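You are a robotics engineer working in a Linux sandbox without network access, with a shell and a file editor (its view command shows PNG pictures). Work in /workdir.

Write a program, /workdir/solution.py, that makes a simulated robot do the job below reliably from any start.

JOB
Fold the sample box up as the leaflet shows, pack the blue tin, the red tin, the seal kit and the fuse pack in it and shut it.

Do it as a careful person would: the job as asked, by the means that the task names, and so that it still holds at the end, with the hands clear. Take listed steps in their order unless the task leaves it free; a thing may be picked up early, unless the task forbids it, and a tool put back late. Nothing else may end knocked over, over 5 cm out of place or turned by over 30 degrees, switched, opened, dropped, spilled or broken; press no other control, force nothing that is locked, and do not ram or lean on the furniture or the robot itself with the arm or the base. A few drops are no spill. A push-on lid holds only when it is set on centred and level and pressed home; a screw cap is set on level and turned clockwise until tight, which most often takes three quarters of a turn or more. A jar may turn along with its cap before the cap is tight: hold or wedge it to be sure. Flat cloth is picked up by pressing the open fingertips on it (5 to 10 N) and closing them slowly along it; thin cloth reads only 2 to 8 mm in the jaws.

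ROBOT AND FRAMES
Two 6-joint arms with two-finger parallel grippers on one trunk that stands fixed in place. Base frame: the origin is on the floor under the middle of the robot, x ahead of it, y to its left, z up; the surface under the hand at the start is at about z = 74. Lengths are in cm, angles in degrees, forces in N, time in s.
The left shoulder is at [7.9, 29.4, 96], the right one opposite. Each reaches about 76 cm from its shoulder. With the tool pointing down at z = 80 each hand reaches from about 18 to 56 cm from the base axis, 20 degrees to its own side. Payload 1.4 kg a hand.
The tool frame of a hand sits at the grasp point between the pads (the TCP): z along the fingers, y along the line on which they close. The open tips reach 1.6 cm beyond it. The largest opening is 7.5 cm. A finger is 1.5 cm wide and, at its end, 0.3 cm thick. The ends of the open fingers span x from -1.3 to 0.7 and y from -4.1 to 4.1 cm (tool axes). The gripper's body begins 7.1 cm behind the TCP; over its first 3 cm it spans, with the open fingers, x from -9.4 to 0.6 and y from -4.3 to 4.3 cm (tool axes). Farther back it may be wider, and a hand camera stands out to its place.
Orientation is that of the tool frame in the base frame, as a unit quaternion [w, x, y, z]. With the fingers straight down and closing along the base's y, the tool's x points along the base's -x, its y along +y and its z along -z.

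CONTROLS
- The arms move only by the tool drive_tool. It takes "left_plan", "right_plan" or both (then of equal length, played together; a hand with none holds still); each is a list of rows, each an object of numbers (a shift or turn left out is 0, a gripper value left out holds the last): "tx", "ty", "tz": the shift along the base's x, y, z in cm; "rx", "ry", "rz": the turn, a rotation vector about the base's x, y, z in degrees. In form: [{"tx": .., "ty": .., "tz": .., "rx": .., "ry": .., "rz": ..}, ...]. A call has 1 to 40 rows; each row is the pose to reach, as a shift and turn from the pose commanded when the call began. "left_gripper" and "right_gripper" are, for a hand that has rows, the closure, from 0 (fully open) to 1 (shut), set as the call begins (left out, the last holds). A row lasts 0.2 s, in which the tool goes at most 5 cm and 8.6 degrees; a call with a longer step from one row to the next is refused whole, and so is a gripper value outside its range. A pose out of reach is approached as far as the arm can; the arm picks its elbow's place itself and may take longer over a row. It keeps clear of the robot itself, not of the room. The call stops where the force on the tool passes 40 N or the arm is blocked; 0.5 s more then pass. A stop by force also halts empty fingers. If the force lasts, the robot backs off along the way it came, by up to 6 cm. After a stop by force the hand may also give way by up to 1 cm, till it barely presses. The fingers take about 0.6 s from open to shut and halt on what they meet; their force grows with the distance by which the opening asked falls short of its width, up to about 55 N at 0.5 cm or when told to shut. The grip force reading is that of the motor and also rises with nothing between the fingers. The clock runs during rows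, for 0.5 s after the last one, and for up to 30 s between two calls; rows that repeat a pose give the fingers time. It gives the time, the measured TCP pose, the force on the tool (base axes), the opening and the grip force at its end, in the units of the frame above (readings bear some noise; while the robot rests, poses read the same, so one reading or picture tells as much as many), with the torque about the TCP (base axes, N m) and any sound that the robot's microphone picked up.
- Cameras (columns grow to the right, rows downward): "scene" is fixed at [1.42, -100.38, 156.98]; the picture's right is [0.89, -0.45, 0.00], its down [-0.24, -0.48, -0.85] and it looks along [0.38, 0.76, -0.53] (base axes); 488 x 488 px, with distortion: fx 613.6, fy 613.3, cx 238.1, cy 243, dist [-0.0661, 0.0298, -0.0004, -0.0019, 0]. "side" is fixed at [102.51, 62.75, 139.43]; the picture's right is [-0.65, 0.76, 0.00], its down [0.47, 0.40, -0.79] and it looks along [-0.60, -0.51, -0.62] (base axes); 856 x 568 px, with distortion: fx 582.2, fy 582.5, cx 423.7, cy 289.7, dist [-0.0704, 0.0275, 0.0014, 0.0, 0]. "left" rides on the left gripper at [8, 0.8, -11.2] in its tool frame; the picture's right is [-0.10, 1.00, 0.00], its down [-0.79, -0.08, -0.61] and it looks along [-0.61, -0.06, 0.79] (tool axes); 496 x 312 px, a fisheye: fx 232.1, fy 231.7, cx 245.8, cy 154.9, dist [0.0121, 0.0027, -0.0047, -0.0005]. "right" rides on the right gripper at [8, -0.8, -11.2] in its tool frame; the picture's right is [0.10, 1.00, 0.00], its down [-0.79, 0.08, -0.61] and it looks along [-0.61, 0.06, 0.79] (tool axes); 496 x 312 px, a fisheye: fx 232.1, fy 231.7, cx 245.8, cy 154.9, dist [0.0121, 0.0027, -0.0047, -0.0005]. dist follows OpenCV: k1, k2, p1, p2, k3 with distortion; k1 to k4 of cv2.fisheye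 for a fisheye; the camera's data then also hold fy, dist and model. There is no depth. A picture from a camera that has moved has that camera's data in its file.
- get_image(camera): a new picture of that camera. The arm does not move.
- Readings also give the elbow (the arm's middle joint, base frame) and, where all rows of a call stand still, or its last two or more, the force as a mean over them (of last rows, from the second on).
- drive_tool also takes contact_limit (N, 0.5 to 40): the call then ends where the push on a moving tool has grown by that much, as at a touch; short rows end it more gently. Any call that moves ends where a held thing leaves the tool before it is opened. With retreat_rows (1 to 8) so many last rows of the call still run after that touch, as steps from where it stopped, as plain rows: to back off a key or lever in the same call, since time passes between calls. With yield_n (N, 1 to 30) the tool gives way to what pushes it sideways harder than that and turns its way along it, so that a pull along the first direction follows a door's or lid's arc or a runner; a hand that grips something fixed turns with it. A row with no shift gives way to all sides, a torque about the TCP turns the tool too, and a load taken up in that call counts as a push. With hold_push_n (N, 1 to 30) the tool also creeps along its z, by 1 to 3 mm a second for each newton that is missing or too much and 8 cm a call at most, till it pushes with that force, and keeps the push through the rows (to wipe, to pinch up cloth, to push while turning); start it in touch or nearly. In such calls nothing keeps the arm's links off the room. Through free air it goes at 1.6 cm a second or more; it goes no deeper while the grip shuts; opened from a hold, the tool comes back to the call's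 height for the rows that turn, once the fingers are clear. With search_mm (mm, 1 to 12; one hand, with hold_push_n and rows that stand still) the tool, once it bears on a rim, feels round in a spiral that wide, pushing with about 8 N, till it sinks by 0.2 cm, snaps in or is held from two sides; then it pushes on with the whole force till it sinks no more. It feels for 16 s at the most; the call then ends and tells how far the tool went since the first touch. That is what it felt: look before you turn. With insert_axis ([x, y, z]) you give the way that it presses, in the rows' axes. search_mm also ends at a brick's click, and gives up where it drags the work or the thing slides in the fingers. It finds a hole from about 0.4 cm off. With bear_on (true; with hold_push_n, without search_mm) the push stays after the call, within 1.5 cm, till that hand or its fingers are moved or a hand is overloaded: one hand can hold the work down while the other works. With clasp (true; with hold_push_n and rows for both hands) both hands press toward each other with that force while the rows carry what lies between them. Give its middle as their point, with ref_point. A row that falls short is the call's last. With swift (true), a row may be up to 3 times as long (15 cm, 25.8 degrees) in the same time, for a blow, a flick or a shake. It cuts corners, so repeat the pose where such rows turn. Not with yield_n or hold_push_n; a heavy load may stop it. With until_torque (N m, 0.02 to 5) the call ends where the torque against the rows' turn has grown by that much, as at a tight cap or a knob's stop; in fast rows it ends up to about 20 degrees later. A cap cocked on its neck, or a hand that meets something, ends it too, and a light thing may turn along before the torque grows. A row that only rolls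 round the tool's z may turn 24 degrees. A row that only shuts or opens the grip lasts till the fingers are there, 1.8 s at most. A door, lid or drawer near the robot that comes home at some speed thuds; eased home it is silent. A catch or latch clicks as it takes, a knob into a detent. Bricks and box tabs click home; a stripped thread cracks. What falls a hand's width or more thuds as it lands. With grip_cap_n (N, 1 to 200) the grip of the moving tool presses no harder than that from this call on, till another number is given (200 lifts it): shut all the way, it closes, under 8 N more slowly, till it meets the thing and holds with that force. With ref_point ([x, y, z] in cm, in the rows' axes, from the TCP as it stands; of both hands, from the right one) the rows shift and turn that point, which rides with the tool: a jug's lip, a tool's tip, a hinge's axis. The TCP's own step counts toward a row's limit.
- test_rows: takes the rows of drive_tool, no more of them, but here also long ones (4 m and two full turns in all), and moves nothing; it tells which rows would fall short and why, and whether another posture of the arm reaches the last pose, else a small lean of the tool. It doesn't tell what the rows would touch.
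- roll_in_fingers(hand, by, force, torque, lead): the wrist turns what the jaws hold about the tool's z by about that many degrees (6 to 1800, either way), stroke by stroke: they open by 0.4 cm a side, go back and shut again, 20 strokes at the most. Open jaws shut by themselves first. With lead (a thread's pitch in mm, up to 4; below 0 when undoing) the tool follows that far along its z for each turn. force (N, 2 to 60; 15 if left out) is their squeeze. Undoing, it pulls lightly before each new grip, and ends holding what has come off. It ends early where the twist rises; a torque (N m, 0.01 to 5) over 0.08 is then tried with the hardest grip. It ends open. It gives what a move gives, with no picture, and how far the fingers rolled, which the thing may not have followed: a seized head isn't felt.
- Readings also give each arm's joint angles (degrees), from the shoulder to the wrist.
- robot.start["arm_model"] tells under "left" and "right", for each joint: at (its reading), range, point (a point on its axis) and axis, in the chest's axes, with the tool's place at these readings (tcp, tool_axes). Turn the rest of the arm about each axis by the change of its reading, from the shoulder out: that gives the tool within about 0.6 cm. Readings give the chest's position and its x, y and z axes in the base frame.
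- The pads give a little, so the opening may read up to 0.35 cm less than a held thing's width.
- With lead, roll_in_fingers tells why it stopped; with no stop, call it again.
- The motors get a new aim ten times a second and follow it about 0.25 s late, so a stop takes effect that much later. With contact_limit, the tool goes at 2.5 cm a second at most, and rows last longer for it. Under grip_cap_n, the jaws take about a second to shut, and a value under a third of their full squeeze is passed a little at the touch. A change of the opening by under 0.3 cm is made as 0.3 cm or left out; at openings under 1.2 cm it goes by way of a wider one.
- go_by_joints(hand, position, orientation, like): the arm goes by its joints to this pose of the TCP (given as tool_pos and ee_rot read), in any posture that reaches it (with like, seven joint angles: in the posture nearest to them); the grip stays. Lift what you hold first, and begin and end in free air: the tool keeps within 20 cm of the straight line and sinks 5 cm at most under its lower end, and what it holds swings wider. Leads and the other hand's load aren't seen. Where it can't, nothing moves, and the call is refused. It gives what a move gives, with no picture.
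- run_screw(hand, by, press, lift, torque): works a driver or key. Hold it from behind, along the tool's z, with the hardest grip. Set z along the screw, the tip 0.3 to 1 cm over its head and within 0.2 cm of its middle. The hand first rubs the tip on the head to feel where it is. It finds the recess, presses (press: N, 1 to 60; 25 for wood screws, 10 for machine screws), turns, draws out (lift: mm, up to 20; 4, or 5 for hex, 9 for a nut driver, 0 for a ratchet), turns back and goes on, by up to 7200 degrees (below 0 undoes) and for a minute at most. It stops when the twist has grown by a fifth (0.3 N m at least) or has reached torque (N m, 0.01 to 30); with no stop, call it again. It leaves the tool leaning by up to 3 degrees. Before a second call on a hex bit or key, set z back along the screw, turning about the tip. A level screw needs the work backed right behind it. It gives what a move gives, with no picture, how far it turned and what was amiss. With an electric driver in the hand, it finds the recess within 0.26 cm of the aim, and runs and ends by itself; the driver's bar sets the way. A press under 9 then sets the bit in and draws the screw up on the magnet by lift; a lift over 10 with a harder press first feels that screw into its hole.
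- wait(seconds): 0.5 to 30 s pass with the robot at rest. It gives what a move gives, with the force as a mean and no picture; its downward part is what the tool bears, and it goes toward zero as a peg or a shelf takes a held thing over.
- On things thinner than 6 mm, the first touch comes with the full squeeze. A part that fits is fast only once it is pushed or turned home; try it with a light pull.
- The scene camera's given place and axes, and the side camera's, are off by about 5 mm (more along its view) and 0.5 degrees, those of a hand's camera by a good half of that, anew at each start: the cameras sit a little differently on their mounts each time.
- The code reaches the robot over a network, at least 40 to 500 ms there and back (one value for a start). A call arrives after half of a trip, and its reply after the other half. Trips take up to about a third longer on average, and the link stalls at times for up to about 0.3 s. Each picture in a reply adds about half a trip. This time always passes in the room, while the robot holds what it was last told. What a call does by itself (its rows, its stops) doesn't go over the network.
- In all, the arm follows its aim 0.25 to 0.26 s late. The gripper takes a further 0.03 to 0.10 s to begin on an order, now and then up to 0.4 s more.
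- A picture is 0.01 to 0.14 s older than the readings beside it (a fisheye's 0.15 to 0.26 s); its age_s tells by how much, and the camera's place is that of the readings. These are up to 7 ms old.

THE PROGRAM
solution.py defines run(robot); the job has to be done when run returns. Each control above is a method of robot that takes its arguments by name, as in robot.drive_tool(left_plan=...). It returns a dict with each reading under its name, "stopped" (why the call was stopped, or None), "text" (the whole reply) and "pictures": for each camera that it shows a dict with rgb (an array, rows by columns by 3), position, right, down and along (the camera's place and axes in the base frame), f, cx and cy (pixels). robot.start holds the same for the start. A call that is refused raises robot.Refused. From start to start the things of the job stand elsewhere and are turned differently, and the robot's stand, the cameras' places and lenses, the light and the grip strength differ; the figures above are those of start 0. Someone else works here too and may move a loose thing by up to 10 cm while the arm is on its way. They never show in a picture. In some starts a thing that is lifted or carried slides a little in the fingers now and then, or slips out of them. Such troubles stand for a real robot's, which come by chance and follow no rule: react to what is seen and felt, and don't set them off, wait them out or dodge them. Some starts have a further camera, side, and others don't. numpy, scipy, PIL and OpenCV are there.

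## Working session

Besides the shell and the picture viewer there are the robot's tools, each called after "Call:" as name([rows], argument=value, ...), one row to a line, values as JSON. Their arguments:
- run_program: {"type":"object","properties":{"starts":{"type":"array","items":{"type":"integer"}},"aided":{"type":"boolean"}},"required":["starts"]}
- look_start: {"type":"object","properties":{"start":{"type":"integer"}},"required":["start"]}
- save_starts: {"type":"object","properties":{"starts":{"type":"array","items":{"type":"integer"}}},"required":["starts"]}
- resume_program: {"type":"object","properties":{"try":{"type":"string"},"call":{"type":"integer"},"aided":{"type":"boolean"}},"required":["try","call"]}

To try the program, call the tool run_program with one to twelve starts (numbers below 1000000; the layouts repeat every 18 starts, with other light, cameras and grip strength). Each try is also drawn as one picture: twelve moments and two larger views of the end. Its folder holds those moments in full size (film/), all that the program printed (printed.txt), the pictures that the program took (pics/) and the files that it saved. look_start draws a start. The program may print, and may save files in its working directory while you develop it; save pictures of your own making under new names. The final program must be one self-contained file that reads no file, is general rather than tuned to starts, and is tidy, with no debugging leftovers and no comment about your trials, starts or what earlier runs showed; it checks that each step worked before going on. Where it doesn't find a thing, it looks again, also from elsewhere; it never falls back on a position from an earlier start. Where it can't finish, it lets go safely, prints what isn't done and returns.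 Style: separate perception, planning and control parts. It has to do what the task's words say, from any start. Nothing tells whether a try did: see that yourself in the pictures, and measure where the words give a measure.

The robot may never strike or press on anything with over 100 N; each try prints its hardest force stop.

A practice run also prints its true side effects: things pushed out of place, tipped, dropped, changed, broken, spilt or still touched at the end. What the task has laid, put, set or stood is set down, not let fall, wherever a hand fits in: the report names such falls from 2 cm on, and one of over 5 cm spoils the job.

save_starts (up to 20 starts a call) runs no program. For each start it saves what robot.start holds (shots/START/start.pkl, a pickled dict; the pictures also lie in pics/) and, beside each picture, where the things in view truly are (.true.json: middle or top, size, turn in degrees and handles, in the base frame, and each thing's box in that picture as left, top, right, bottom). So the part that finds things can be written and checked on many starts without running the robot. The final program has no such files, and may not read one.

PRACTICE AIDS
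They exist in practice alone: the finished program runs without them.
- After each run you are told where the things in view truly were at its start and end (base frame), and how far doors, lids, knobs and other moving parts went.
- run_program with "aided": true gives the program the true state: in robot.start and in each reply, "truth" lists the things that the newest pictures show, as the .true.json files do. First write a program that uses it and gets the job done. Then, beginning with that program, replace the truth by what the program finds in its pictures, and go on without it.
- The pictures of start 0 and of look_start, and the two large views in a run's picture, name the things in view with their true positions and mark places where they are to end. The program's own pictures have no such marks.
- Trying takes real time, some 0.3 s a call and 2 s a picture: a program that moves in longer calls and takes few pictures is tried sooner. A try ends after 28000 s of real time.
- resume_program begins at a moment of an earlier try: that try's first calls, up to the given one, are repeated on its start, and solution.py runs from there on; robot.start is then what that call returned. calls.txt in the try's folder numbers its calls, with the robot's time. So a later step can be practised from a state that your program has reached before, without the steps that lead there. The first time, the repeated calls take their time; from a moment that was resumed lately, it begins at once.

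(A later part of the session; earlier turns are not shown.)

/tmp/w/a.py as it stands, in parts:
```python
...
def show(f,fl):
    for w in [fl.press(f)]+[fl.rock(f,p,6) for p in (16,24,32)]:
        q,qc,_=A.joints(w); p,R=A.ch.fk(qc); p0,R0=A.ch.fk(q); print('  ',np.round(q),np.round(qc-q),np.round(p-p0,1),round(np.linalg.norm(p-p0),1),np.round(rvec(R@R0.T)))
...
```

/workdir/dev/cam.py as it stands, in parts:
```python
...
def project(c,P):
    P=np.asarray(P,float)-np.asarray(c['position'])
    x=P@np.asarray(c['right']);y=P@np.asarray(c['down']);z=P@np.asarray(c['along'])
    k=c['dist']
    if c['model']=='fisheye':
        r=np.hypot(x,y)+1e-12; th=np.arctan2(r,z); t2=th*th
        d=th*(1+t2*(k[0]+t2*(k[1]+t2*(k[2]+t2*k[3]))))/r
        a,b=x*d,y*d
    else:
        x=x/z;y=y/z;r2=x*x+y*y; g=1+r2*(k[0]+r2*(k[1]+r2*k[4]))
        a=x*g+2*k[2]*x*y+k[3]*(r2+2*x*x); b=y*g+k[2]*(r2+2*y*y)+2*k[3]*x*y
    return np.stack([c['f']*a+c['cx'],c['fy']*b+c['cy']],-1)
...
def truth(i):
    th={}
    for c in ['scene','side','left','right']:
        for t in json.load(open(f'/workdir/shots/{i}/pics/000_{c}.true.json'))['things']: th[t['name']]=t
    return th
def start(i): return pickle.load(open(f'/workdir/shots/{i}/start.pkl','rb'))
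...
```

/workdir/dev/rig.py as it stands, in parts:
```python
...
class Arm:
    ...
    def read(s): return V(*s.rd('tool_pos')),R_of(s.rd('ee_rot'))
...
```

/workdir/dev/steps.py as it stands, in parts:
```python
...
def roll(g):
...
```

View /tmp/w/a.png

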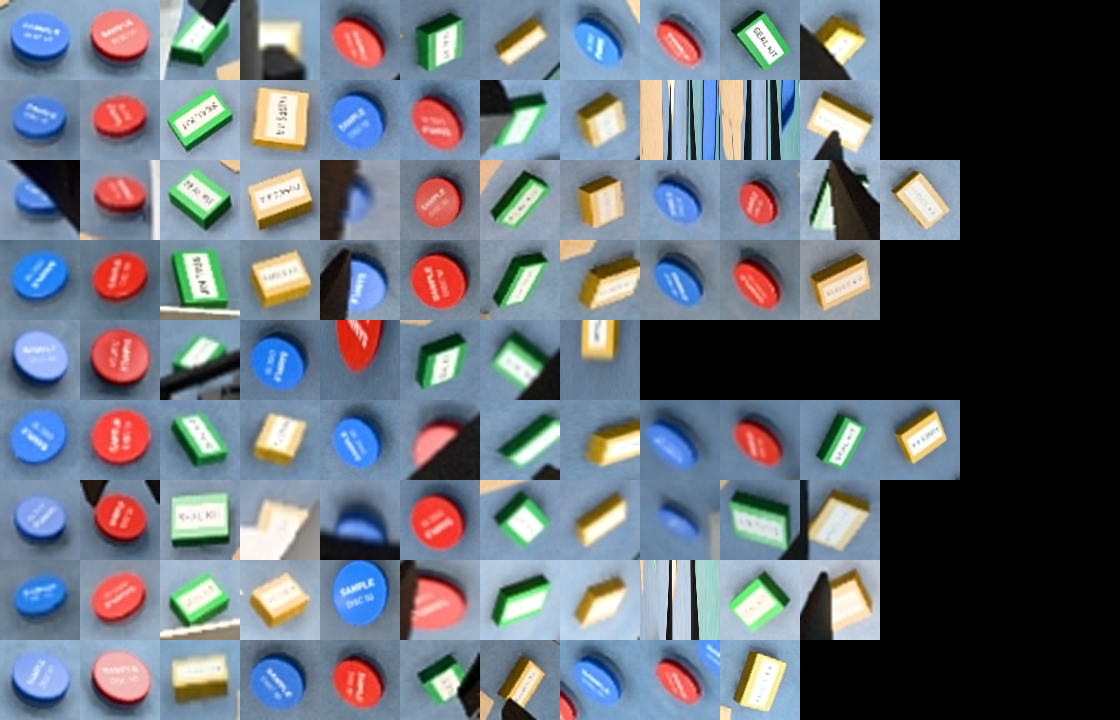

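```bash
mkdir -p /workdir/src && cd /workdir/src && cat > 1_model.py <<'E'
"""Fold the sample box as its leaflet shows, pack the four things in it and shut it.

Parts: geometry and models, perception, planning, control, and the steps of the job.
Lengths are in cm, angles in degrees, forces in N and torques in N m.
"""
import copy
from collections import namedtuple

import cv2
import numpy as np
from scipy.optimize import least_squares
from scipy.spatial.transform import Rotation


class Trouble(Exception):
    """A step cannot be finished."""


# =============================================================================
# Geometry
# =============================================================================

TABLE = 74.0
X, Y, Z = np.eye(3)
NONE = np.zeros(3)


def vec(*parts):
    return np.array(parts, float)


def norm(a):
    return np.linalg.norm(a, axis=-1)


def unit(a):
    return np.asarray(a, float) / (norm(a)[..., None] + 1e-12)


def sin(degrees):
    return np.sin(np.radians(degrees))


def cos(degrees):
    return np.cos(np.radians(degrees))


def atan(y, x):
    return np.degrees(np.arctan2(y, x))


def wrap(degrees):
    return (degrees + 180) % 360 - 180


def turn(vector):
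    """Rotation matrix of a rotation vector."""
    return Rotation.from_rotvec(np.radians(vector)).as_matrix()


def turn_of(matrix):
    """Rotation vector of a rotation matrix."""
    return np.degrees(Rotation.from_matrix(matrix).as_rotvec())


def lean(degrees, toward):
    """The direction that points down, leaning toward a level direction."""
    return unit(toward) * sin(degrees) - Z * cos(degrees)


def along_outline(outline, step):
    """Points along a closed outline, at most step apart, with the outline's direction at each."""
    points, directions = [], []
    for a, b in zip(outline, np.roll(outline, -1, 0)):
        count = int(np.ceil(norm(b - a) / step))
        points += [a + (b - a) * i / count for i in range(count)]
        directions += [unit(b - a)] * count
    return np.array(points), np.array(directions)


# =============================================================================
# Models of the box and of the things that go in it
# =============================================================================
# Box axes: the origin lies on the table under the middle of the base, U points away from
# the robot and V toward the lid. The blank is symmetric, so one whose lid lies to the right
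# is the mirror image of one whose lid lies to the left.

U, V = X, Y
CARD = 0.3
HALF_WIDTH, HALF_DEPTH, WALL = 9.65, 9.15, 4.92
EAR_CREASE, WING_CREASE, LID = 8.82, 9.2, 17.29
FRONT_RIDGE = -8.85
SIDES = {'far': 1, 'near': -1}
ENDS = {'front': -1, 'back': 1}

Panel = namedtuple('Panel', 'parent crease outward outline')


def _panels():
    def panel(parent, crease, outward, outline):
        return Panel(parent, vec(*crease, CARD / 2), outward, np.array([(u, v, CARD / 2) for u, v in outline]))

    def middle(parent, outward, v, half):
        return panel(parent, (0, v), outward, half + [(-u, w) for u, w in half[::-1]])

    panels = {
        'base': middle(None, V, 0, [(9.65, -9.15), (9.65, 9.15)]),
        'front': middle('base', -V, -9.15, [(9.65, -14.07), (9.65, -9.15)]),
        'top': middle('front', -V, -14.07, [(9.4, -14.74), (9.4, -14.07)]),
        'inner': middle('top', -V, -14.74, [(3.6, -19.55), (3.65, -19.85), (6.9, -19.85), (6.95, -19.55),
                                            (9.05, -19.55), (9.35, -14.74)]),
        'back': middle('base', V, 9.15, [(9.65, 9.15), (9.65, 14.07)]),
        'lid': middle('back', V, 14.07, [(9.2, 14.07), (9.2, 31.36)]),
        'flap': middle('lid', V, 31.36, [(8.65, 31.36), (7.55, 35.35)])}
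    for side, sign in SIDES.items():
        for name, parent, (u0, v0), outward, outline in (
                ('side', 'base', (9.65, 0), U * sign, [(9.65, -8.82), (14.58, -8.82), (14.58, 8.82), (9.65, 8.82)]),
                ('front ear', side + ' side', (0, -8.82), -V,
                 [(9.95, -14.9), (13.3, -14.9), (14.4, -12.9), (14.4, -8.82), (9.95, -8.82)]),
                ('back ear', side + ' side', (0, 8.82), V,
                 [(9.95, 8.82), (14.4, 8.82), (14.4, 12.5), (13.4, 14.45), (9.95, 14.45)]),
                ('wing', 'lid', (9.2, 0), U * sign,
                 [(9.2, 14.6), (10.4, 15.25), (11.8, 16.7), (13.3, 19.05), (13.3, 29.0), (9.2, 30.6)])):
            panels[f'{side} {name}'] = panel(parent, (u0 * sign, v0), outward, [(u * sign, v) for u, v in outline])
    return panels


PANELS = _panels()
CREASES = list(PANELS)[1:]


class Box(dict):
    """Place of the box (x, y, yaw), its tilt about the foot of the front wall and the angle of each crease."""

    RIMS = [along_outline(panel.outline, 2.5)[0] for panel in PANELS.values()]

    @classmethod
    def flat(cls, x, y, yaw):
        return cls(dict.fromkeys(CREASES, 0.0), x=x, y=y, yaw=wrap(yaw), tilt=0.0)

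    def but(self, changes=(), **more):
        box = Box(self)
        box.update(changes, **more)
        return box

    @property
    def mirror(self):
        return 1 if abs(wrap(self['yaw'])) < 90 else -1

    def placed(self, x, y, yaw):
        """This box at a place that is given for a lid lying to the left."""
        yaw = yaw if self.mirror > 0 else 180 - yaw
        return self.but(x=x, y=y * self.mirror, yaw=self['yaw'] + wrap(yaw - self['yaw']))

    def frame(self):
        """Axes and origin of the box in the base frame."""
        level = turn(Z * self['yaw']) * [self.mirror, 1, 1]
        axes = level @ turn(U * self['tilt'])
        return axes, vec(self['x'], self['y'], TABLE) + (level - axes) @ (-V * (HALF_DEPTH + CARD / 2))

    def world(self, point):
        axes, origin = self.frame()
        return origin + np.asarray(point) @ axes.T

    def local(self, point):
        axes, origin = self.frame()
        return (point - origin) @ axes

    def panel_frames(self):
        """For each panel, the turn and the shift that take it from the flat blank to where it is."""
        frames = {'base': self.frame()}
        for name in CREASES:
            panel = PANELS[name]
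            axes, origin = frames[panel.parent]
            out, c, s = panel.outward, cos(self[name]), sin(self[name])
            fold = np.eye(3) + (c - 1) * (np.outer(out, out) + np.outer(Z, Z)) + s * (np.outer(Z, out) - np.outer(out, Z))
            frames[name] = axes @ fold, origin + axes @ (panel.crease - fold @ panel.crease)
        return list(frames.values())

    def outlines(self):
        return [rim @ axes.T + origin for rim, (axes, origin) in zip(self.RIMS, self.panel_frames())]


Kind = namedtuple('Kind', 'length width round')
THING_HEIGHT = 1.8
THINGS = {'blue tin': Kind(5.5, 5.5, True), 'red tin': Kind(5.5, 5.5, True),
          'seal kit': Kind(7.0, 4.6, False), 'fuse pack': Kind(6.2, 4.0, False)}


class Thing(dict):
    """Place of a tin or a pack: name, x, y, yaw of its length, and z of its foot."""

    def but(self, changes=(), **more):
        thing = Thing(self)
        thing.update(changes, **more)
        return thing

    @property
    def kind(self):
        return THINGS[self['name']]

    @property
    def foot(self):
        return vec(self['x'], self['y'], self['z'])

    @property
    def radius(self):
        return (self.kind.length if self.kind.round else np.hypot(self.kind.length, self.kind.width)) / 2

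    def corners(self):
        if self.kind.round:
            ring = [(cos(a), sin(a), 0) for a in range(0, 360, 20)]
        else:
            ring = [(1, 1, 0), (1, -1, 0), (-1, -1, 0), (-1, 1, 0)]
        ring = np.array(ring) * vec(self.kind.length / 2, self.kind.width / 2, 0) @ turn(Z * self['yaw']).T
        return np.vstack([ring, ring + Z * THING_HEIGHT]) + self.foot


E
cat > 2_perception.py <<'E'
# =============================================================================
# Perception
# =============================================================================

class View:
    """A picture with its camera, and what each pixel seems to show.

    slack tells how far the camera's place (cm) and direction (degrees) may be off.
    """

    def __init__(self, picture, slack):
        self.lens = {key: picture[key] for key in ('f', 'fy', 'cx', 'cy', 'dist', 'model')}
        self.position = np.array(picture['position'], float)
        self.axes = np.array([picture[key] for key in ('right', 'down', 'along')], float).T
        self.slack = np.repeat(slack, 3)
        rgb = cv2.GaussianBlur(picture['rgb'].astype(np.float32), (0, 0), 0.7)
        red, green, blue = np.log(rgb + 8).transpose(2, 0, 1)
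        warmth, greenness, value = red - blue, green - (red + blue) / 2, rgb.max(2)
        bluish = (abs(warmth + 0.33) < 0.2) & (abs(greenness - 0.02) < 0.06) & (value > 80)
        table = [np.median(a[bluish]) for a in (warmth, greenness, value)] if bluish.sum() > 1500 else (-0.3, 0.02, 170)
        self.warmth, self.greenness, self.value = warmth - table[0], greenness - table[1], value / table[2]
        self.lit = self.value > 0.4
        self.table = self.lit & (abs(self.warmth) < 0.2) & (abs(self.greenness) < 0.06)
        self.card = self.lit & (self.warmth > 0.5) & (abs(self.greenness - 0.05) < 0.11)
        self.contrast = (rgb[..., 0] - rgb[..., 2]) / table[2]
        self.card_votes = (1.3 * self.card - 0.7 * self.table - 0.3 * self.lit).astype(np.float32)[::2, ::2].copy()

    def moved(self, step):
        view = copy.copy(self)
        view.position, view.axes = self.position + step[:3], turn(step[3:]) @ self.axes
        return view

    def project(self, points):
        x, y, z = np.moveaxis((points - self.position) @ self.axes, -1, 0)
        k = self.lens['dist']
        if self.lens['model'] == 'fisheye':
            r = np.hypot(x, y) + 1e-9
            angle = np.arctan2(r, z)
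            a2 = np.minimum(angle ** 2, 2.2)
            scale = angle * (1 + a2 * (k[0] + a2 * (k[1] + a2 * (k[2] + a2 * k[3])))) / r
            a, b = x * scale, y * scale
        else:
            x, y = x / np.maximum(z, 1), y / np.maximum(z, 1)
            r2 = x * x + y * y
            scale = 1 + r2 * (k[0] + r2 * (k[1] + r2 * k[4]))
            a = x * scale + 2 * k[2] * x * y + k[3] * (r2 + 2 * x * x)
            b = y * scale + k[2] * (r2 + 2 * y * y) + 2 * k[3] * x * y
        return np.clip(np.stack([self.lens['f'] * a + self.lens['cx'], self.lens['fy'] * b + self.lens['cy']], -1), -9e3, 9e3)

    def from_above(self, image, height):
        """An image of this view laid over the grid of the table, as if all it shows were at that height."""
        return sample(image, self.project(GRID + Z * height))

    def cover(self, outlines, scale=1):
        """The pixels that these outlines cover."""
        pixels = np.split(self.project(np.vstack(outlines)) / scale, np.cumsum([len(o) for o in outlines])[:-1])
        return paint(self.lit[::scale, ::scale].shape, pixels)

    def colour(self, name):
        """The pixels that have the colour of a thing."""
        warmth, greenness = self.warmth, self.greenness
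        return (self.value > 0.3) & {
            'blue tin': (warmth + 2 * greenness < -0.27) & (warmth < -0.08),
            'red tin': (warmth > 0.5) & (greenness < -0.1),
            'seal kit': (greenness > 0.13) & (warmth < 0.55) & (warmth + greenness > 0.25),
            'fuse pack': (warmth > 0.55) & (greenness > 0.02)}[name]


CELL = 0.5
GRID = np.stack(np.meshgrid(np.arange(8, 90, CELL), np.arange(-72, 72, CELL), [TABLE], indexing='ij'), -1)[:, :, 0]


def on_grid(points):
    """Column and row of places on the grid of the table."""
    return (np.asarray(points)[..., 1::-1] - GRID[0, 0, 1::-1]) / CELL


def sample(image, pixels):
    pixels = np.asarray(pixels, np.float32)
    flat = pixels if pixels.ndim == 3 else pixels.reshape(1, -1, 2)
    return cv2.remap(image.astype(np.float32), flat[..., 0], flat[..., 1], cv2.INTER_LINEAR).reshape(pixels.shape[:-1])


def paint(shape, polygons):
    mask = np.zeros(shape, np.uint8)
    for polygon in polygons:
        cv2.fillPoly(mask, [np.round(polygon * 16).astype(np.int32)], 1, shift=4)
    return mask


def distance_to(mask):
    """For each cell of the grid, how far the nearest cell of a mask is."""
    return cv2.distanceTransform(np.uint8(mask == 0), cv2.DIST_L2, 5) * CELL


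def climb(state, score, steps, halvings=3):
    """Pattern search for the state with the best score."""
    best = score(state)
    for level in range(halvings + 1):
        for _ in range(12):
            before = best
            for name, step in steps.items():
                for sign in (1, -1):
                    other = state.but({name: state[name] + sign * step / 2 ** level})
                    value = score(other)
                    if value > best:
                        state, best = other, value
                        break
            if best == before:
                break
    return state, best


# --- the box -----------------------------------------------------------------

Fit = namedtuple('Fit', 'box doubt moves information support')


def overlap(box, views):
    """How well the box covers the card in the views."""
    outlines = box.outlines()
    return sum(cv2.sumElems(view.card_votes * view.cover(outlines, 2))[0] for view in views)


def search_box(box, views, spread):
    """Coarse search for the place and for the angles that are in doubt; spread gives the doubt of each."""
    def score(other):
        return overlap(other, views) - 3 * sum(((other[name] - box[name]) / spread[name]) ** 2 for name in spread)

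    steps = {name: min(doubt, 4 if name in 'xy' else 8) for name, doubt in spread.items()}
    found = climb(box, score, {name: step for name, step in steps.items() if name not in CREASES}, 2)[0]
    for name in CREASES:
        if spread.get(name, 0) > 8:
            angles = box[name] + np.arange(-2.5 * spread[name], 2.5 * spread[name], 5)
            found = max([found] + [found.but({name: a}) for a in angles if -3 < a < 130], key=score)
    return climb(found, score, steps, 2)[0]


def _edges():
    points, directions, panels = [], [], []
    for index, panel in enumerate(PANELS.values()):
        p, d = along_outline(panel.outline, 0.7)
        middle = (p + np.roll(p, -1, 0)) / 2
        points, directions, panels = points + [middle], directions + [d], panels + [index] * len(p)
    return np.vstack(points), np.vstack(directions), np.array(panels)


EDGE_POINTS, EDGE_DIRECTIONS, EDGE_PANELS = _edges()
Matches = namedtuple('Matches', 'points panels normals pixels expected')


def place_points(box, points, panels):
    frames = box.panel_frames()
    axes, origins = np.array([f[0] for f in frames])[panels], np.array([f[1] for f in frames])[panels]
    return np.einsum('nij,nj->ni', axes, points) + origins


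def match_outline(box, view, reach):
    """For points on the box's outline in a view, the nearby pixels where the card really ends."""
    def pixels_of(points):
        return view.project(place_points(box, points, EDGE_PANELS))

    middle = pixels_of(EDGE_POINTS)
    normals = unit(pixels_of(EDGE_POINTS + 0.1 * EDGE_DIRECTIONS) - middle)[:, ::-1] * [1, -1]
    covered = view.cover(box.outlines())
    ahead, behind = (sample(covered, middle + normals * side * 2.5) for side in (1, -1))
    normals *= np.where(ahead < behind, 1, -1)[:, None]
    face = np.sign(((pixels_of(EDGE_POINTS + Z * CARD / 2) - middle) * normals).sum(1))
    points = EDGE_POINTS + Z * CARD / 2 * face[:, None]
    pixels = pixels_of(points)
    free = (abs(ahead - behind) > 0.9) & (sample(covered, pixels + 5 * normals) < 0.1)
    keep = free & (sample(view.lit, pixels + 3 * normals) > 0.9) & (sample(view.lit, pixels - 3 * normals) > 0.9)
    points, panels, normals, pixels = points[keep], EDGE_PANELS[keep], normals[keep], pixels[keep]
    if not keep.any():
        return Matches(points, panels, normals, pixels, 0)
    offsets = np.arange(-reach - 3, reach + 3.1, 0.5)
    line = pixels[:, None] + normals[:, None] * offsets[:, None]
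    contrast, card, lit = (sample(image, line) for image in (view.contrast, view.card, view.lit))
    drop = contrast[:, 4:-8] - contrast[:, 8:-4]
    drop *= (card[:, :-12] > 0.5) & (card[:, 12:] < 0.5) & (lit[:, 12:] > 0.9) & (lit[:, 9:-3] > 0.9)
    best = np.clip((drop / (1 + 0.5 * (offsets[6:-6] / reach) ** 2)).argmax(1), 1, drop.shape[1] - 2)
    before, peak, after = (drop[np.arange(len(best)), best + i] for i in (-1, 0, 1))
    good = (peak > 0.08) & (peak >= np.maximum(before, after))
    shift = offsets[6:-6][best] + 0.25 * (before - after) / np.minimum(before - 2 * peak + after, -1e-6)
    return Matches(points[good], panels[good], normals[good], (pixels + normals * shift[:, None])[good], len(good))


def refine_box(box, views, spread, expected=None, reaches=(8, 5, 3, 3)):
    """Fit the box's outline to the views, letting each camera move within its slack."""
    names, count = list(spread), len(spread)
    stiffness = np.concatenate([list(spread.values())] + [view.slack for view in views]) ** -2.0
    prior = np.r_[[(expected or box)[name] for name in names], np.zeros(6 * len(views))]
    state = np.r_[[box[name] for name in names], np.zeros(6 * len(views))]

    def unpack(state):
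        return box.but(zip(names, state)), [v.moved(m) for v, m in zip(views, state[count:].reshape(-1, 6))]

    def misses(state):
        guess, cameras = unpack(state)
        return np.concatenate([((view.project(place_points(guess, m.points, m.panels)) - m.pixels) * m.normals).sum(1)
                               for view, m in zip(cameras, matches)])

    for reach in reaches:
        guess, cameras = unpack(state)
        matches = [match_outline(guess, view, reach) for view in cameras]
        miss = misses(state)
        slope = np.stack([(misses(state + 0.02 * e) - miss) / 0.02 for e in np.eye(len(state))], 1)
        for _ in range(4):
            weight = 0.5 / (1 + (miss * 4 / reach) ** 2)
            information = slope.T @ (slope * weight[:, None])
            step = np.linalg.solve(information + np.diag(stiffness), slope.T @ (weight * miss) + stiffness * (state - prior))
            state, miss = state - step, miss - slope @ step
    doubt = dict(zip(names, np.sqrt(np.diag(np.linalg.inv(information + np.diag(stiffness))))))
    support = (abs(miss) < 1.5).sum() / max(40, sum(m.expected for m in matches))
    return Fit(unpack(state)[0], doubt, state[count:].reshape(-1, 6), information, support)


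def fit_box(box, views, spread):
    return refine_box(search_box(box, views, spread), views, spread, box)


def fit_camera(box, view):
    """How the camera of a view has to move so that the flat blank lies where it is seen."""
    seen, _ = climb(box, lambda other: overlap(other, [view]), {'x': 2, 'y': 2, 'yaw': 3}, 2)
    spin = vec(0, 0, box['yaw'] - seen['yaw'])
    shift = box.world(NONE) + turn(spin) @ (view.position - seen.world(NONE)) - view.position
    loose = view.moved(np.r_[shift, spin])
    loose.slack = np.repeat((2.0, 6.0), 3)
    fit = refine_box(box, [loose], {}, reaches=(20, 14, 9, 6, 4, 3, 3))
    total = turn_of(turn(fit.moves[0, 3:]) @ turn(spin))
    return fit._replace(moves=np.r_[shift + fit.moves[0, :3], total])


def find_blank(views):
    """Where the flat blank lies, from views in which it may be anywhere."""
    votes = sum(view.from_above(1.0 * view.card - view.table - 0.3 * (view.lit & ~view.card), CARD) for view in views)
    votes = np.clip(votes, -1, 1)
    best = None
    for yaw in range(0, 360, 4):
        shape = paint((161, 161), [o[:, 1::-1] / CELL + 80 for o in Box.flat(0, 0, yaw).outlines()])
        rim = cv2.dilate(shape, np.ones((7, 7))) - shape
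        score = cv2.filter2D(votes, -1, shape.astype(np.float32) - rim, borderType=cv2.BORDER_CONSTANT)
        cell = np.unravel_index(score.argmax(), score.shape)
        if best is None or score[cell] > best[0]:
            best = score[cell], Box.flat(*GRID[cell][:2], yaw)
    spread = {'x': 3, 'y': 3, 'yaw': 6}
    middle = best[1].world(V * 7.8)
    about = Box.flat(*(2 * middle - best[1].world(NONE))[:2], best[1]['yaw'] + 180)
    return max((refine_box(box, views, spread, reaches=(20, 14, 9, 6, 4, 3)) for box in (best[1], about)),
               key=lambda fit: fit.support)


# --- the things and the table ------------------------------------------------

def thing_votes(view, name, box):
    """For each pixel, how much it speaks for a thing on the table and how much against."""
    beside_box = cv2.dilate(view.cover(box.outlines()), np.ones((5, 5))) == 0
    own = view.colour(name) & (beside_box | (name != 'fuse pack'))
    label = (view.value > 1) & (abs(view.warmth - 0.35) < 0.2) & ~own
    return own, (own + 0.5 * label - (view.table & ~own)).astype(np.float32)


def disc(inner, outer):
    r = np.hypot(*np.mgrid[-14:15, -14:15]) * CELL
    kernel = ((r >= inner) & (r < outer)).astype(np.float32)
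    return kernel / kernel.sum()


def spot_thing(name, views, box, near=None):
    """The likeliest place of a thing on the table, or None: a patch of its colour with table around it."""
    scores = []
    for view in views:
        own, votes = thing_votes(view, name, box)
        colour, body = (cv2.filter2D(view.from_above(a, 1.3), -1, disc(0, 2.7)) for a in (own, votes))
        around = cv2.filter2D(view.from_above(view.table, 0), -1, disc(4.5, 6.5))
        scores.append(np.clip(colour * 4, 0, 1) * np.clip(body, 0, 1) * np.clip(around * 2, 0, 1))
    score = np.sum(scores, 0) * (abs(GRID[..., 1]) < 64)
    if near is not None:
        score *= norm(GRID[..., :2] - near.foot[:2]) < 14
    cell = np.unravel_index(score.argmax(), score.shape)
    return Thing(name=name, x=GRID[cell][0], y=GRID[cell][1], z=TABLE, yaw=0.0) if score[cell] > 0.25 else None


def fit_thing(thing, views, votes):
    """Fit a thing's outline to votes in the views; gives it, and the share of its outline that they bear out."""
    def tally(other):
        total = area = 0
        for view, image in zip(views, votes):
            hull = cv2.convexHull(view.project(other.corners()).astype(np.float32))[:, 0]
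            corner, size = hull.min(0) - 1, np.minimum(np.ptp(hull, axis=0) + 2, 200)
            fine = np.moveaxis(np.mgrid[:size[1]:0.5, :size[0]:0.5][::-1], 0, -1)
            inside = paint(fine.shape[:2], [(hull - corner) * 2]) > 0
            total, area = total + sample(image, fine + corner)[inside].sum(), area + inside.sum()
        return total, area

    steps = {'x': 0.8, 'y': 0.8} if thing.kind.round else {'x': 0.8, 'y': 0.8, 'yaw': 12}
    starts = [thing] if thing.kind.round else [thing.but(yaw=thing['yaw'] + a) for a in (0, 45, 90, 135)]
    found = max((climb(start, lambda other: tally(other)[0], steps) for start in starts), key=lambda f: f[1])[0]
    total, area = tally(found)
    return found, total / area


def find_thing(name, views, box, near=None):
    thing = spot_thing(name, views, box, near)
    if thing is None:
        return None
    return fit_thing(thing, views, [thing_votes(view, name, box)[1] for view in views])[0]


def find_table(views, box, things):
    """The cells of the grid that are table top, with or without the box and the things on them."""
    bare = np.max([view.from_above(view.table, 0) for view in views], 0) > 0.5
    taken = paint(bare.shape, [on_grid(outline) for outline in box.outlines()])
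    top = bare | (distance_to(taken) < 1.5)
    for thing in things:
        top |= norm(GRID[..., :2] - thing.foot[:2]) < thing.radius + 2
    top = cv2.morphologyEx(np.uint8(top), cv2.MORPH_CLOSE, np.ones((3, 3)))
    top = cv2.morphologyEx(top, cv2.MORPH_OPEN, np.ones((5, 5)))
    parts = cv2.connectedComponents(top)[1]
    top = parts == parts[tuple(np.int32(on_grid(box.world(NONE))[::-1]))]
    share = (bare & top).sum(1) / np.maximum(1, (distance_to(taken) > 1.5)[:, abs(GRID[0, :, 1]) < 45].sum(1))
    edge = GRID[np.argmax(share > 0.3), 0, 0]
    return top & (GRID[..., 0] >= edge), edge


E
cat > /workdir/dev/t1.py <<'E'
import sys,time,pickle,json; sys.path.insert(0,'/workdir/dev')
from cam import truth,start
exec(open('/workdir/src/1_model.py').read()+open('/workdir/src/2_perception.py').read())
np.set_printoptions(precision=2,suppress=True,linewidth=200)
T=[]
for i in range(18):
    s=start(i); t=truth(i); t0=time.time()
    vs={k:View(p,(1.,3.) if k in('left','right') else (.6,.5)) for k,p in s['pictures'].items()}
    if len(sys.argv)>1: vs.pop('side')
    views=list(vs.values()); f=find_blank(views); b=f.box; tb=t['sample box']; t1=time.time()
    views=[v.moved(m) for v,m in zip(views,f.moves)]
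    out=[]; th=[]
    for n in THINGS:
        x=find_thing(n,views,b)
        if x is None: out.append('none'); continue
        th.append(x); out.append('%.1f/%d'%(norm(x.foot[:2]-t[n]['centre'][:2]),0 if x.kind.round else (x['yaw']-t[n]['yaw']+90)%180-90))
    top,edge=find_table(views,b,th); T.append(np.pad(top*200,2,constant_values=90).astype(np.uint8))
    print(i,vec(b['x']-tb['centre'][0],b['y']-tb['centre'][1],wrap(b['yaw']-tb['yaw'])),round(f.support,2),[round(fit_camera(b,v).support,2) for v in vs.values()],out,edge,'%.1f %.1f'%(t1-t0,time.time()-t1))
cv2.imwrite('/tmp/w/a.png',np.vstack([np.hstack(T[i:i+6]) for i in range(0,18,6)])[::2,::2])
E
cd /workdir/dev; python3 t1.py
```

```text
0 [-0.16  0.32 -0.4 ] 0.88 [np.float64(0.89), np.float64(0.87), np.float64(0.85), np.float64(0.88)] ['0.2/0', '0.1/0', '0.3/0', '0.3/0'] 26.0 0.9 1.0
1 [-0.18  0.04 -0.48] 0.81 [np.float64(0.9), np.float64(0.85), np.float64(0.87), np.float64(0.67)] ['0.4/0', '0.4/0', '0.1/0', '0.1/0'] 17.0 0.9 1.0
2 [-0.3  -0.23  0.04] 0.86 [np.float64(0.92), np.float64(0.91), np.float64(0.87), np.float64(0.82)] ['0.7/0', '0.9/0', '0.5/3', '0.4/1'] 22.0 0.9 1.0
3 [ 0.1  -0.49  0.24] 0.67 [np.float64(0.93), np.float64(0.89), np.float64(0.03), np.float64(0.78)] ['1.0/0', '0.9/0', '0.5/0', '41.2/-45'] 12.5 0.9 1.0
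4 [ 0.28 -0.05 -0.22] 0.89 [np.float64(0.93), np.float64(0.9), np.float64(0.89), np.float64(0.88)] ['0.3/0', '0.3/0', '0.5/2', '0.3/1'] 17.5 0.9 1.0
5 [-0.22  0.1  -0.48] 0.83 [np.float64(0.84), np.float64(0.86), np.float64(0.85), np.float64(0.74)] ['0.3/0', '0.2/0', '0.2/0', '43.0/-76'] 17.0 0.9 1.0
6 [-0.14 -0.21 -0.56] 0.83 [np.float64(0.85), np.float64(0.85), np.float64(0.83), np.float64(0.81)] ['0.4/0', '0.4/0', '0.2/1', '0.3/0'] 17.0 1.2 1.1
7 [-0.26  0.26  0.09] 0.86 [np.float64(0.86), np.float64(0.86), np.float64(0.79), np.float64(0.92)] ['0.3/0', '0.4/0', '0.4/0', '0.3/0'] 26.5 0.9 1.0
8 [0.12 0.45 0.01] 0.84 [np.float64(0.75), np.float64(0.87), np.float64(0.89), np.float64(0.85)] ['0.1/0', '0.3/0', '0.4/1', '62.8/-53'] 17.5 0.9 1.1
9 [-0.11 -0.06 -0.55] 0.87 [np.float64(0.87), np.float64(0.9), np.float64(0.92), np.float64(0.81)] ['0.3/0', '0.5/0', '0.3/1', '0.1/2'] 17.0 1.1 1.1
10 [-0.2   0.34 -0.34] 0.87 [np.float64(0.92), np.float64(0.92), np.float64(0.84), np.float64(0.72)] ['0.4/0', '0.2/0', '0.4/1', '0.4/0'] 17.0 1.2 1.0
11 [ 0.32 -0.46 -0.51] 0.86 [np.float64(0.87), np.float64(0.87), np.float64(0.92), np.float64(0.88)] ['0.8/0', '0.8/0', '0.6/0', '0.6/0'] 27.0 0.9 1.0
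12 [ 0.12 -0.11 -0.09] 0.89 [np.float64(0.92), np.float64(0.88), np.float64(0.97), np.float64(0.84)] ['0.4/0', '0.4/0', '0.2/-1', '0.2/-1'] 26.5 0.9 1.0
13 [ 0.07 -0.49 -0.  ] 0.86 [np.float64(0.91), np.float64(0.87), np.float64(0.83), np.float64(0.78)] ['0.6/0', '0.8/0', '0.4/1', '0.6/0'] 17.0 0.9 1.0
14 [ 0.45 -0.09 -0.67] 0.83 [np.float64(0.88), np.float64(0.93), np.float64(0.9), np.float64(0.71)] ['0.6/0', '0.9/0', '0.7/0', '22.9/73'] 13.0 0.9 0.9
15 [ 0.02 -0.25  0.09] 0.88 [np.float64(0.88), np.float64(0.89), np.float64(0.86), np.float64(0.88)] ['0.5/0', '0.6/0', '0.4/-1', '0.3/0'] 22.0 0.9 1.0
16 [-0.54 -0.03 -0.39] 0.87 [np.float64(0.93), np.float64(0.88), np.float64(0.83), np.float64(0.81)] ['0.5/0', '0.4/0', '0.3/-3', '59.3/-67'] 21.5 0.9 0.9
17 [ 0.29 -0.32  0.2 ] 0.89 [np.float64(0.92), np.float64(0.91), np.float64(0.83), np.float64(0.88)] ['0.8/0', '0.8/0', '0.4/-1', '0.4/-1'] 17.0 0.9 1.0
```

```bash
cd /workdir; ls; ls src dev; wc -l src/* dev/*.py; cat src/1_model.py
```

```text
dev
pics
runs
shots
solution.py
src
start0
view
dev:
__pycache__
cal1.py
cal2.py
cal3.py
cal_all.pkl
cam.py
ctl.py
geo.py
grip.py
joints.txt
kfit.py
kin.py
l.sh
lid.py
log.txt
model.py
mont.py
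ov.py
rig.py
s.sh
scan1.py
steps.py
t.py
t1.py
tips.py
top.py
v.py

src:
1_model.py
2_perception.py
  218 src/1_model.py
  325 src/2_perception.py
   13 dev/cal1.py
   30 dev/cal2.py
   30 dev/cal3.py
   42 dev/cam.py
  130 dev/ctl.py
   26 dev/geo.py
   15 dev/grip.py
   14 dev/kfit.py
   46 dev/kin.py
   96 dev/lid.py
   65 dev/model.py
   14 dev/mont.py
   13 dev/ov.py
  157 dev/rig.py
   19 dev/scan1.py
  195 dev/steps.py
   17 dev/t.py
   19 dev/t1.py
   24 dev/tips.py
   14 dev/top.py
   16 dev/v.py
 1538 total
"""Fold the sample box as its leaflet shows, pack the four things in it and shut it.

Parts: geometry and models, perception, planning, control, and the steps of the job.
Lengths are in cm, angles in degrees, forces in N and torques in N m.
"""
import copy
from collections import namedtuple

import cv2
import numpy as np
from scipy.optimize import least_squares
from scipy.spatial.transform import Rotation


class Trouble(Exception):
    """A step cannot be finished."""


# =============================================================================
# Geometry
# =============================================================================

TABLE = 74.0
X, Y, Z = np.eye(3)
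NONE = np.zeros(3)


def vec(*parts):
    return np.array(parts, float)


def norm(a):
    return np.linalg.norm(a, axis=-1)


def unit(a):
    return np.asarray(a, float) / (norm(a)[..., None] + 1e-12)


def sin(degrees):
    return np.sin(np.radians(degrees))


def cos(degrees):
    return np.cos(np.radians(degrees))


def atan(y, x):
    return np.degrees(np.arctan2(y, x))


def wrap(degrees):
    return (degrees + 180) % 360 - 180


def turn(vector):
    """Rotation matrix of a rotation vector."""
    return Rotation.from_rotvec(np.radians(vector)).as_matrix()


def turn_of(matrix):
    """Rotation vector of a rotation matrix."""
    return np.degrees(Rotation.from_matrix(matrix).as_rotvec())


def lean(degrees, toward):
    """The direction that points down, leaning toward a level direction."""
    return unit(toward) * sin(degrees) - Z * cos(degrees)


def along_outline(outline, step):
    """Points along a closed outline, at most step apart, with the outline's direction at each."""
    points, directions = [], []
    for a, b in zip(outline, np.roll(outline, -1, 0)):
        count = int(np.ceil(norm(b - a) / step))
        points += [a + (b - a) * i / count for i in range(count)]
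        directions += [unit(b - a)] * count
    return np.array(points), np.array(directions)


# =============================================================================
# Models of the box and of the things that go in it
# =============================================================================
# Box axes: the origin lies on the table under the middle of the base, U points away from
# the robot and V toward the lid. The blank is symmetric, so one whose lid lies to the right
# is the mirror image of one whose lid lies to the left.

U, V = X, Y
CARD = 0.3
HALF_WIDTH, HALF_DEPTH, WALL = 9.65, 9.15, 4.92
EAR_CREASE, WING_CREASE, LID = 8.82, 9.2, 17.29
FRONT_RIDGE = -8.85
SIDES = {'far': 1, 'near': -1}
ENDS = {'front': -1, 'back': 1}

Panel = namedtuple('Panel', 'parent crease outward outline')


def _panels():
    def panel(parent, crease, outward, outline):
        return Panel(parent, vec(*crease, CARD / 2), outward, np.array([(u, v, CARD / 2) for u, v in outline]))

    def middle(parent, outward, v, half):
        return panel(parent, (0, v), outward, half + [(-u, w) for u, w in half[::-1]])

    panels = {
        'base': middle(None, V, 0, [(9.65, -9.15), (9.65, 9.15)]),
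        'front': middle('base', -V, -9.15, [(9.65, -14.07), (9.65, -9.15)]),
        'top': middle('front', -V, -14.07, [(9.4, -14.74), (9.4, -14.07)]),
        'inner': middle('top', -V, -14.74, [(3.6, -19.55), (3.65, -19.85), (6.9, -19.85), (6.95, -19.55),
                                            (9.05, -19.55), (9.35, -14.74)]),
        'back': middle('base', V, 9.15, [(9.65, 9.15), (9.65, 14.07)]),
        'lid': middle('back', V, 14.07, [(9.2, 14.07), (9.2, 31.36)]),
        'flap': middle('lid', V, 31.36, [(8.65, 31.36), (7.55, 35.35)])}
    for side, sign in SIDES.items():
        for name, parent, (u0, v0), outward, outline in (
                ('side', 'base', (9.65, 0), U * sign, [(9.65, -8.82), (14.58, -8.82), (14.58, 8.82), (9.65, 8.82)]),
                ('front ear', side + ' side', (0, -8.82), -V,
                 [(9.95, -14.9), (13.3, -14.9), (14.4, -12.9), (14.4, -8.82), (9.95, -8.82)]),
                ('back ear', side + ' side', (0, 8.82), V,
                 [(9.95, 8.82), (14.4, 8.82), (14.4, 12.5), (13.4, 14.45), (9.95, 14.45)]),
                ('wing', 'lid', (9.2, 0), U * sign,
                 [(9.2, 14.6), (10.4, 15.25), (11.8, 16.7), (13.3, 19.05), (13.3, 29.0), (9.2, 30.6)])):
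            panels[f'{side} {name}'] = panel(parent, (u0 * sign, v0), outward, [(u * sign, v) for u, v in outline])
    return panels


PANELS = _panels()
CREASES = list(PANELS)[1:]


class Box(dict):
    """Place of the box (x, y, yaw), its tilt about the foot of the front wall and the angle of each crease."""

    RIMS = [along_outline(panel.outline, 2.5)[0] for panel in PANELS.values()]

    @classmethod
    def flat(cls, x, y, yaw):
        return cls(dict.fromkeys(CREASES, 0.0), x=x, y=y, yaw=wrap(yaw), tilt=0.0)

    def but(self, changes=(), **more):
        box = Box(self)
        box.update(changes, **more)
        return box

    @property
    def mirror(self):
        return 1 if abs(wrap(self['yaw'])) < 90 else -1

    def placed(self, x, y, yaw):
        """This box at a place that is given for a lid lying to the left."""
        yaw = yaw if self.mirror > 0 else 180 - yaw
        return self.but(x=x, y=y * self.mirror, yaw=self['yaw'] + wrap(yaw - self['yaw']))

    def frame(self):
        """Axes and origin of the box in the base frame."""
        level = turn(Z * self['yaw']) * [self.mirror, 1, 1]
        axes = level @ turn(U * self['tilt'])
        return axes, vec(self['x'], self['y'], TABLE) + (level - axes) @ (-V * (HALF_DEPTH + CARD / 2))

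    def world(self, point):
        axes, origin = self.frame()
        return origin + np.asarray(point) @ axes.T

    def local(self, point):
        axes, origin = self.frame()
        return (point - origin) @ axes

    def panel_frames(self):
        """For each panel, the turn and the shift that take it from the flat blank to where it is."""
        frames = {'base': self.frame()}
        for name in CREASES:
            panel = PANELS[name]
            axes, origin = frames[panel.parent]
            out, c, s = panel.outward, cos(self[name]), sin(self[name])
            fold = np.eye(3) + (c - 1) * (np.outer(out, out) + np.outer(Z, Z)) + s * (np.outer(Z, out) - np.outer(out, Z))
            frames[name] = axes @ fold, origin + axes @ (panel.crease - fold @ panel.crease)
        return list(frames.values())

    def outlines(self):
        return [rim @ axes.T + origin for rim, (axes, origin) in zip(self.RIMS, self.panel_frames())]


Kind = namedtuple('Kind', 'length width round')
THING_HEIGHT = 1.8
THINGS = {'blue tin': Kind(5.5, 5.5, True), 'red tin': Kind(5.5, 5.5, True),
          'seal kit': Kind(7.0, 4.6, False), 'fuse pack': Kind(6.2, 4.0, False)}


class Thing(dict):
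    """Place of a tin or a pack: name, x, y, yaw of its length, and z of its foot."""

    def but(self, changes=(), **more):
        thing = Thing(self)
        thing.update(changes, **more)
        return thing

    @property
    def kind(self):
        return THINGS[self['name']]

    @property
    def foot(self):
        return vec(self['x'], self['y'], self['z'])

    @property
    def radius(self):
        return (self.kind.length if self.kind.round else np.hypot(self.kind.length, self.kind.width)) / 2

    def corners(self):
        if self.kind.round:
            ring = [(cos(a), sin(a), 0) for a in range(0, 360, 20)]
        else:
            ring = [(1, 1, 0), (1, -1, 0), (-1, -1, 0), (-1, 1, 0)]
        ring = np.array(ring) * vec(self.kind.length / 2, self.kind.width / 2, 0) @ turn(Z * self['yaw']).T
        return np.vstack([ring, ring + Z * THING_HEIGHT]) + self.foot
```

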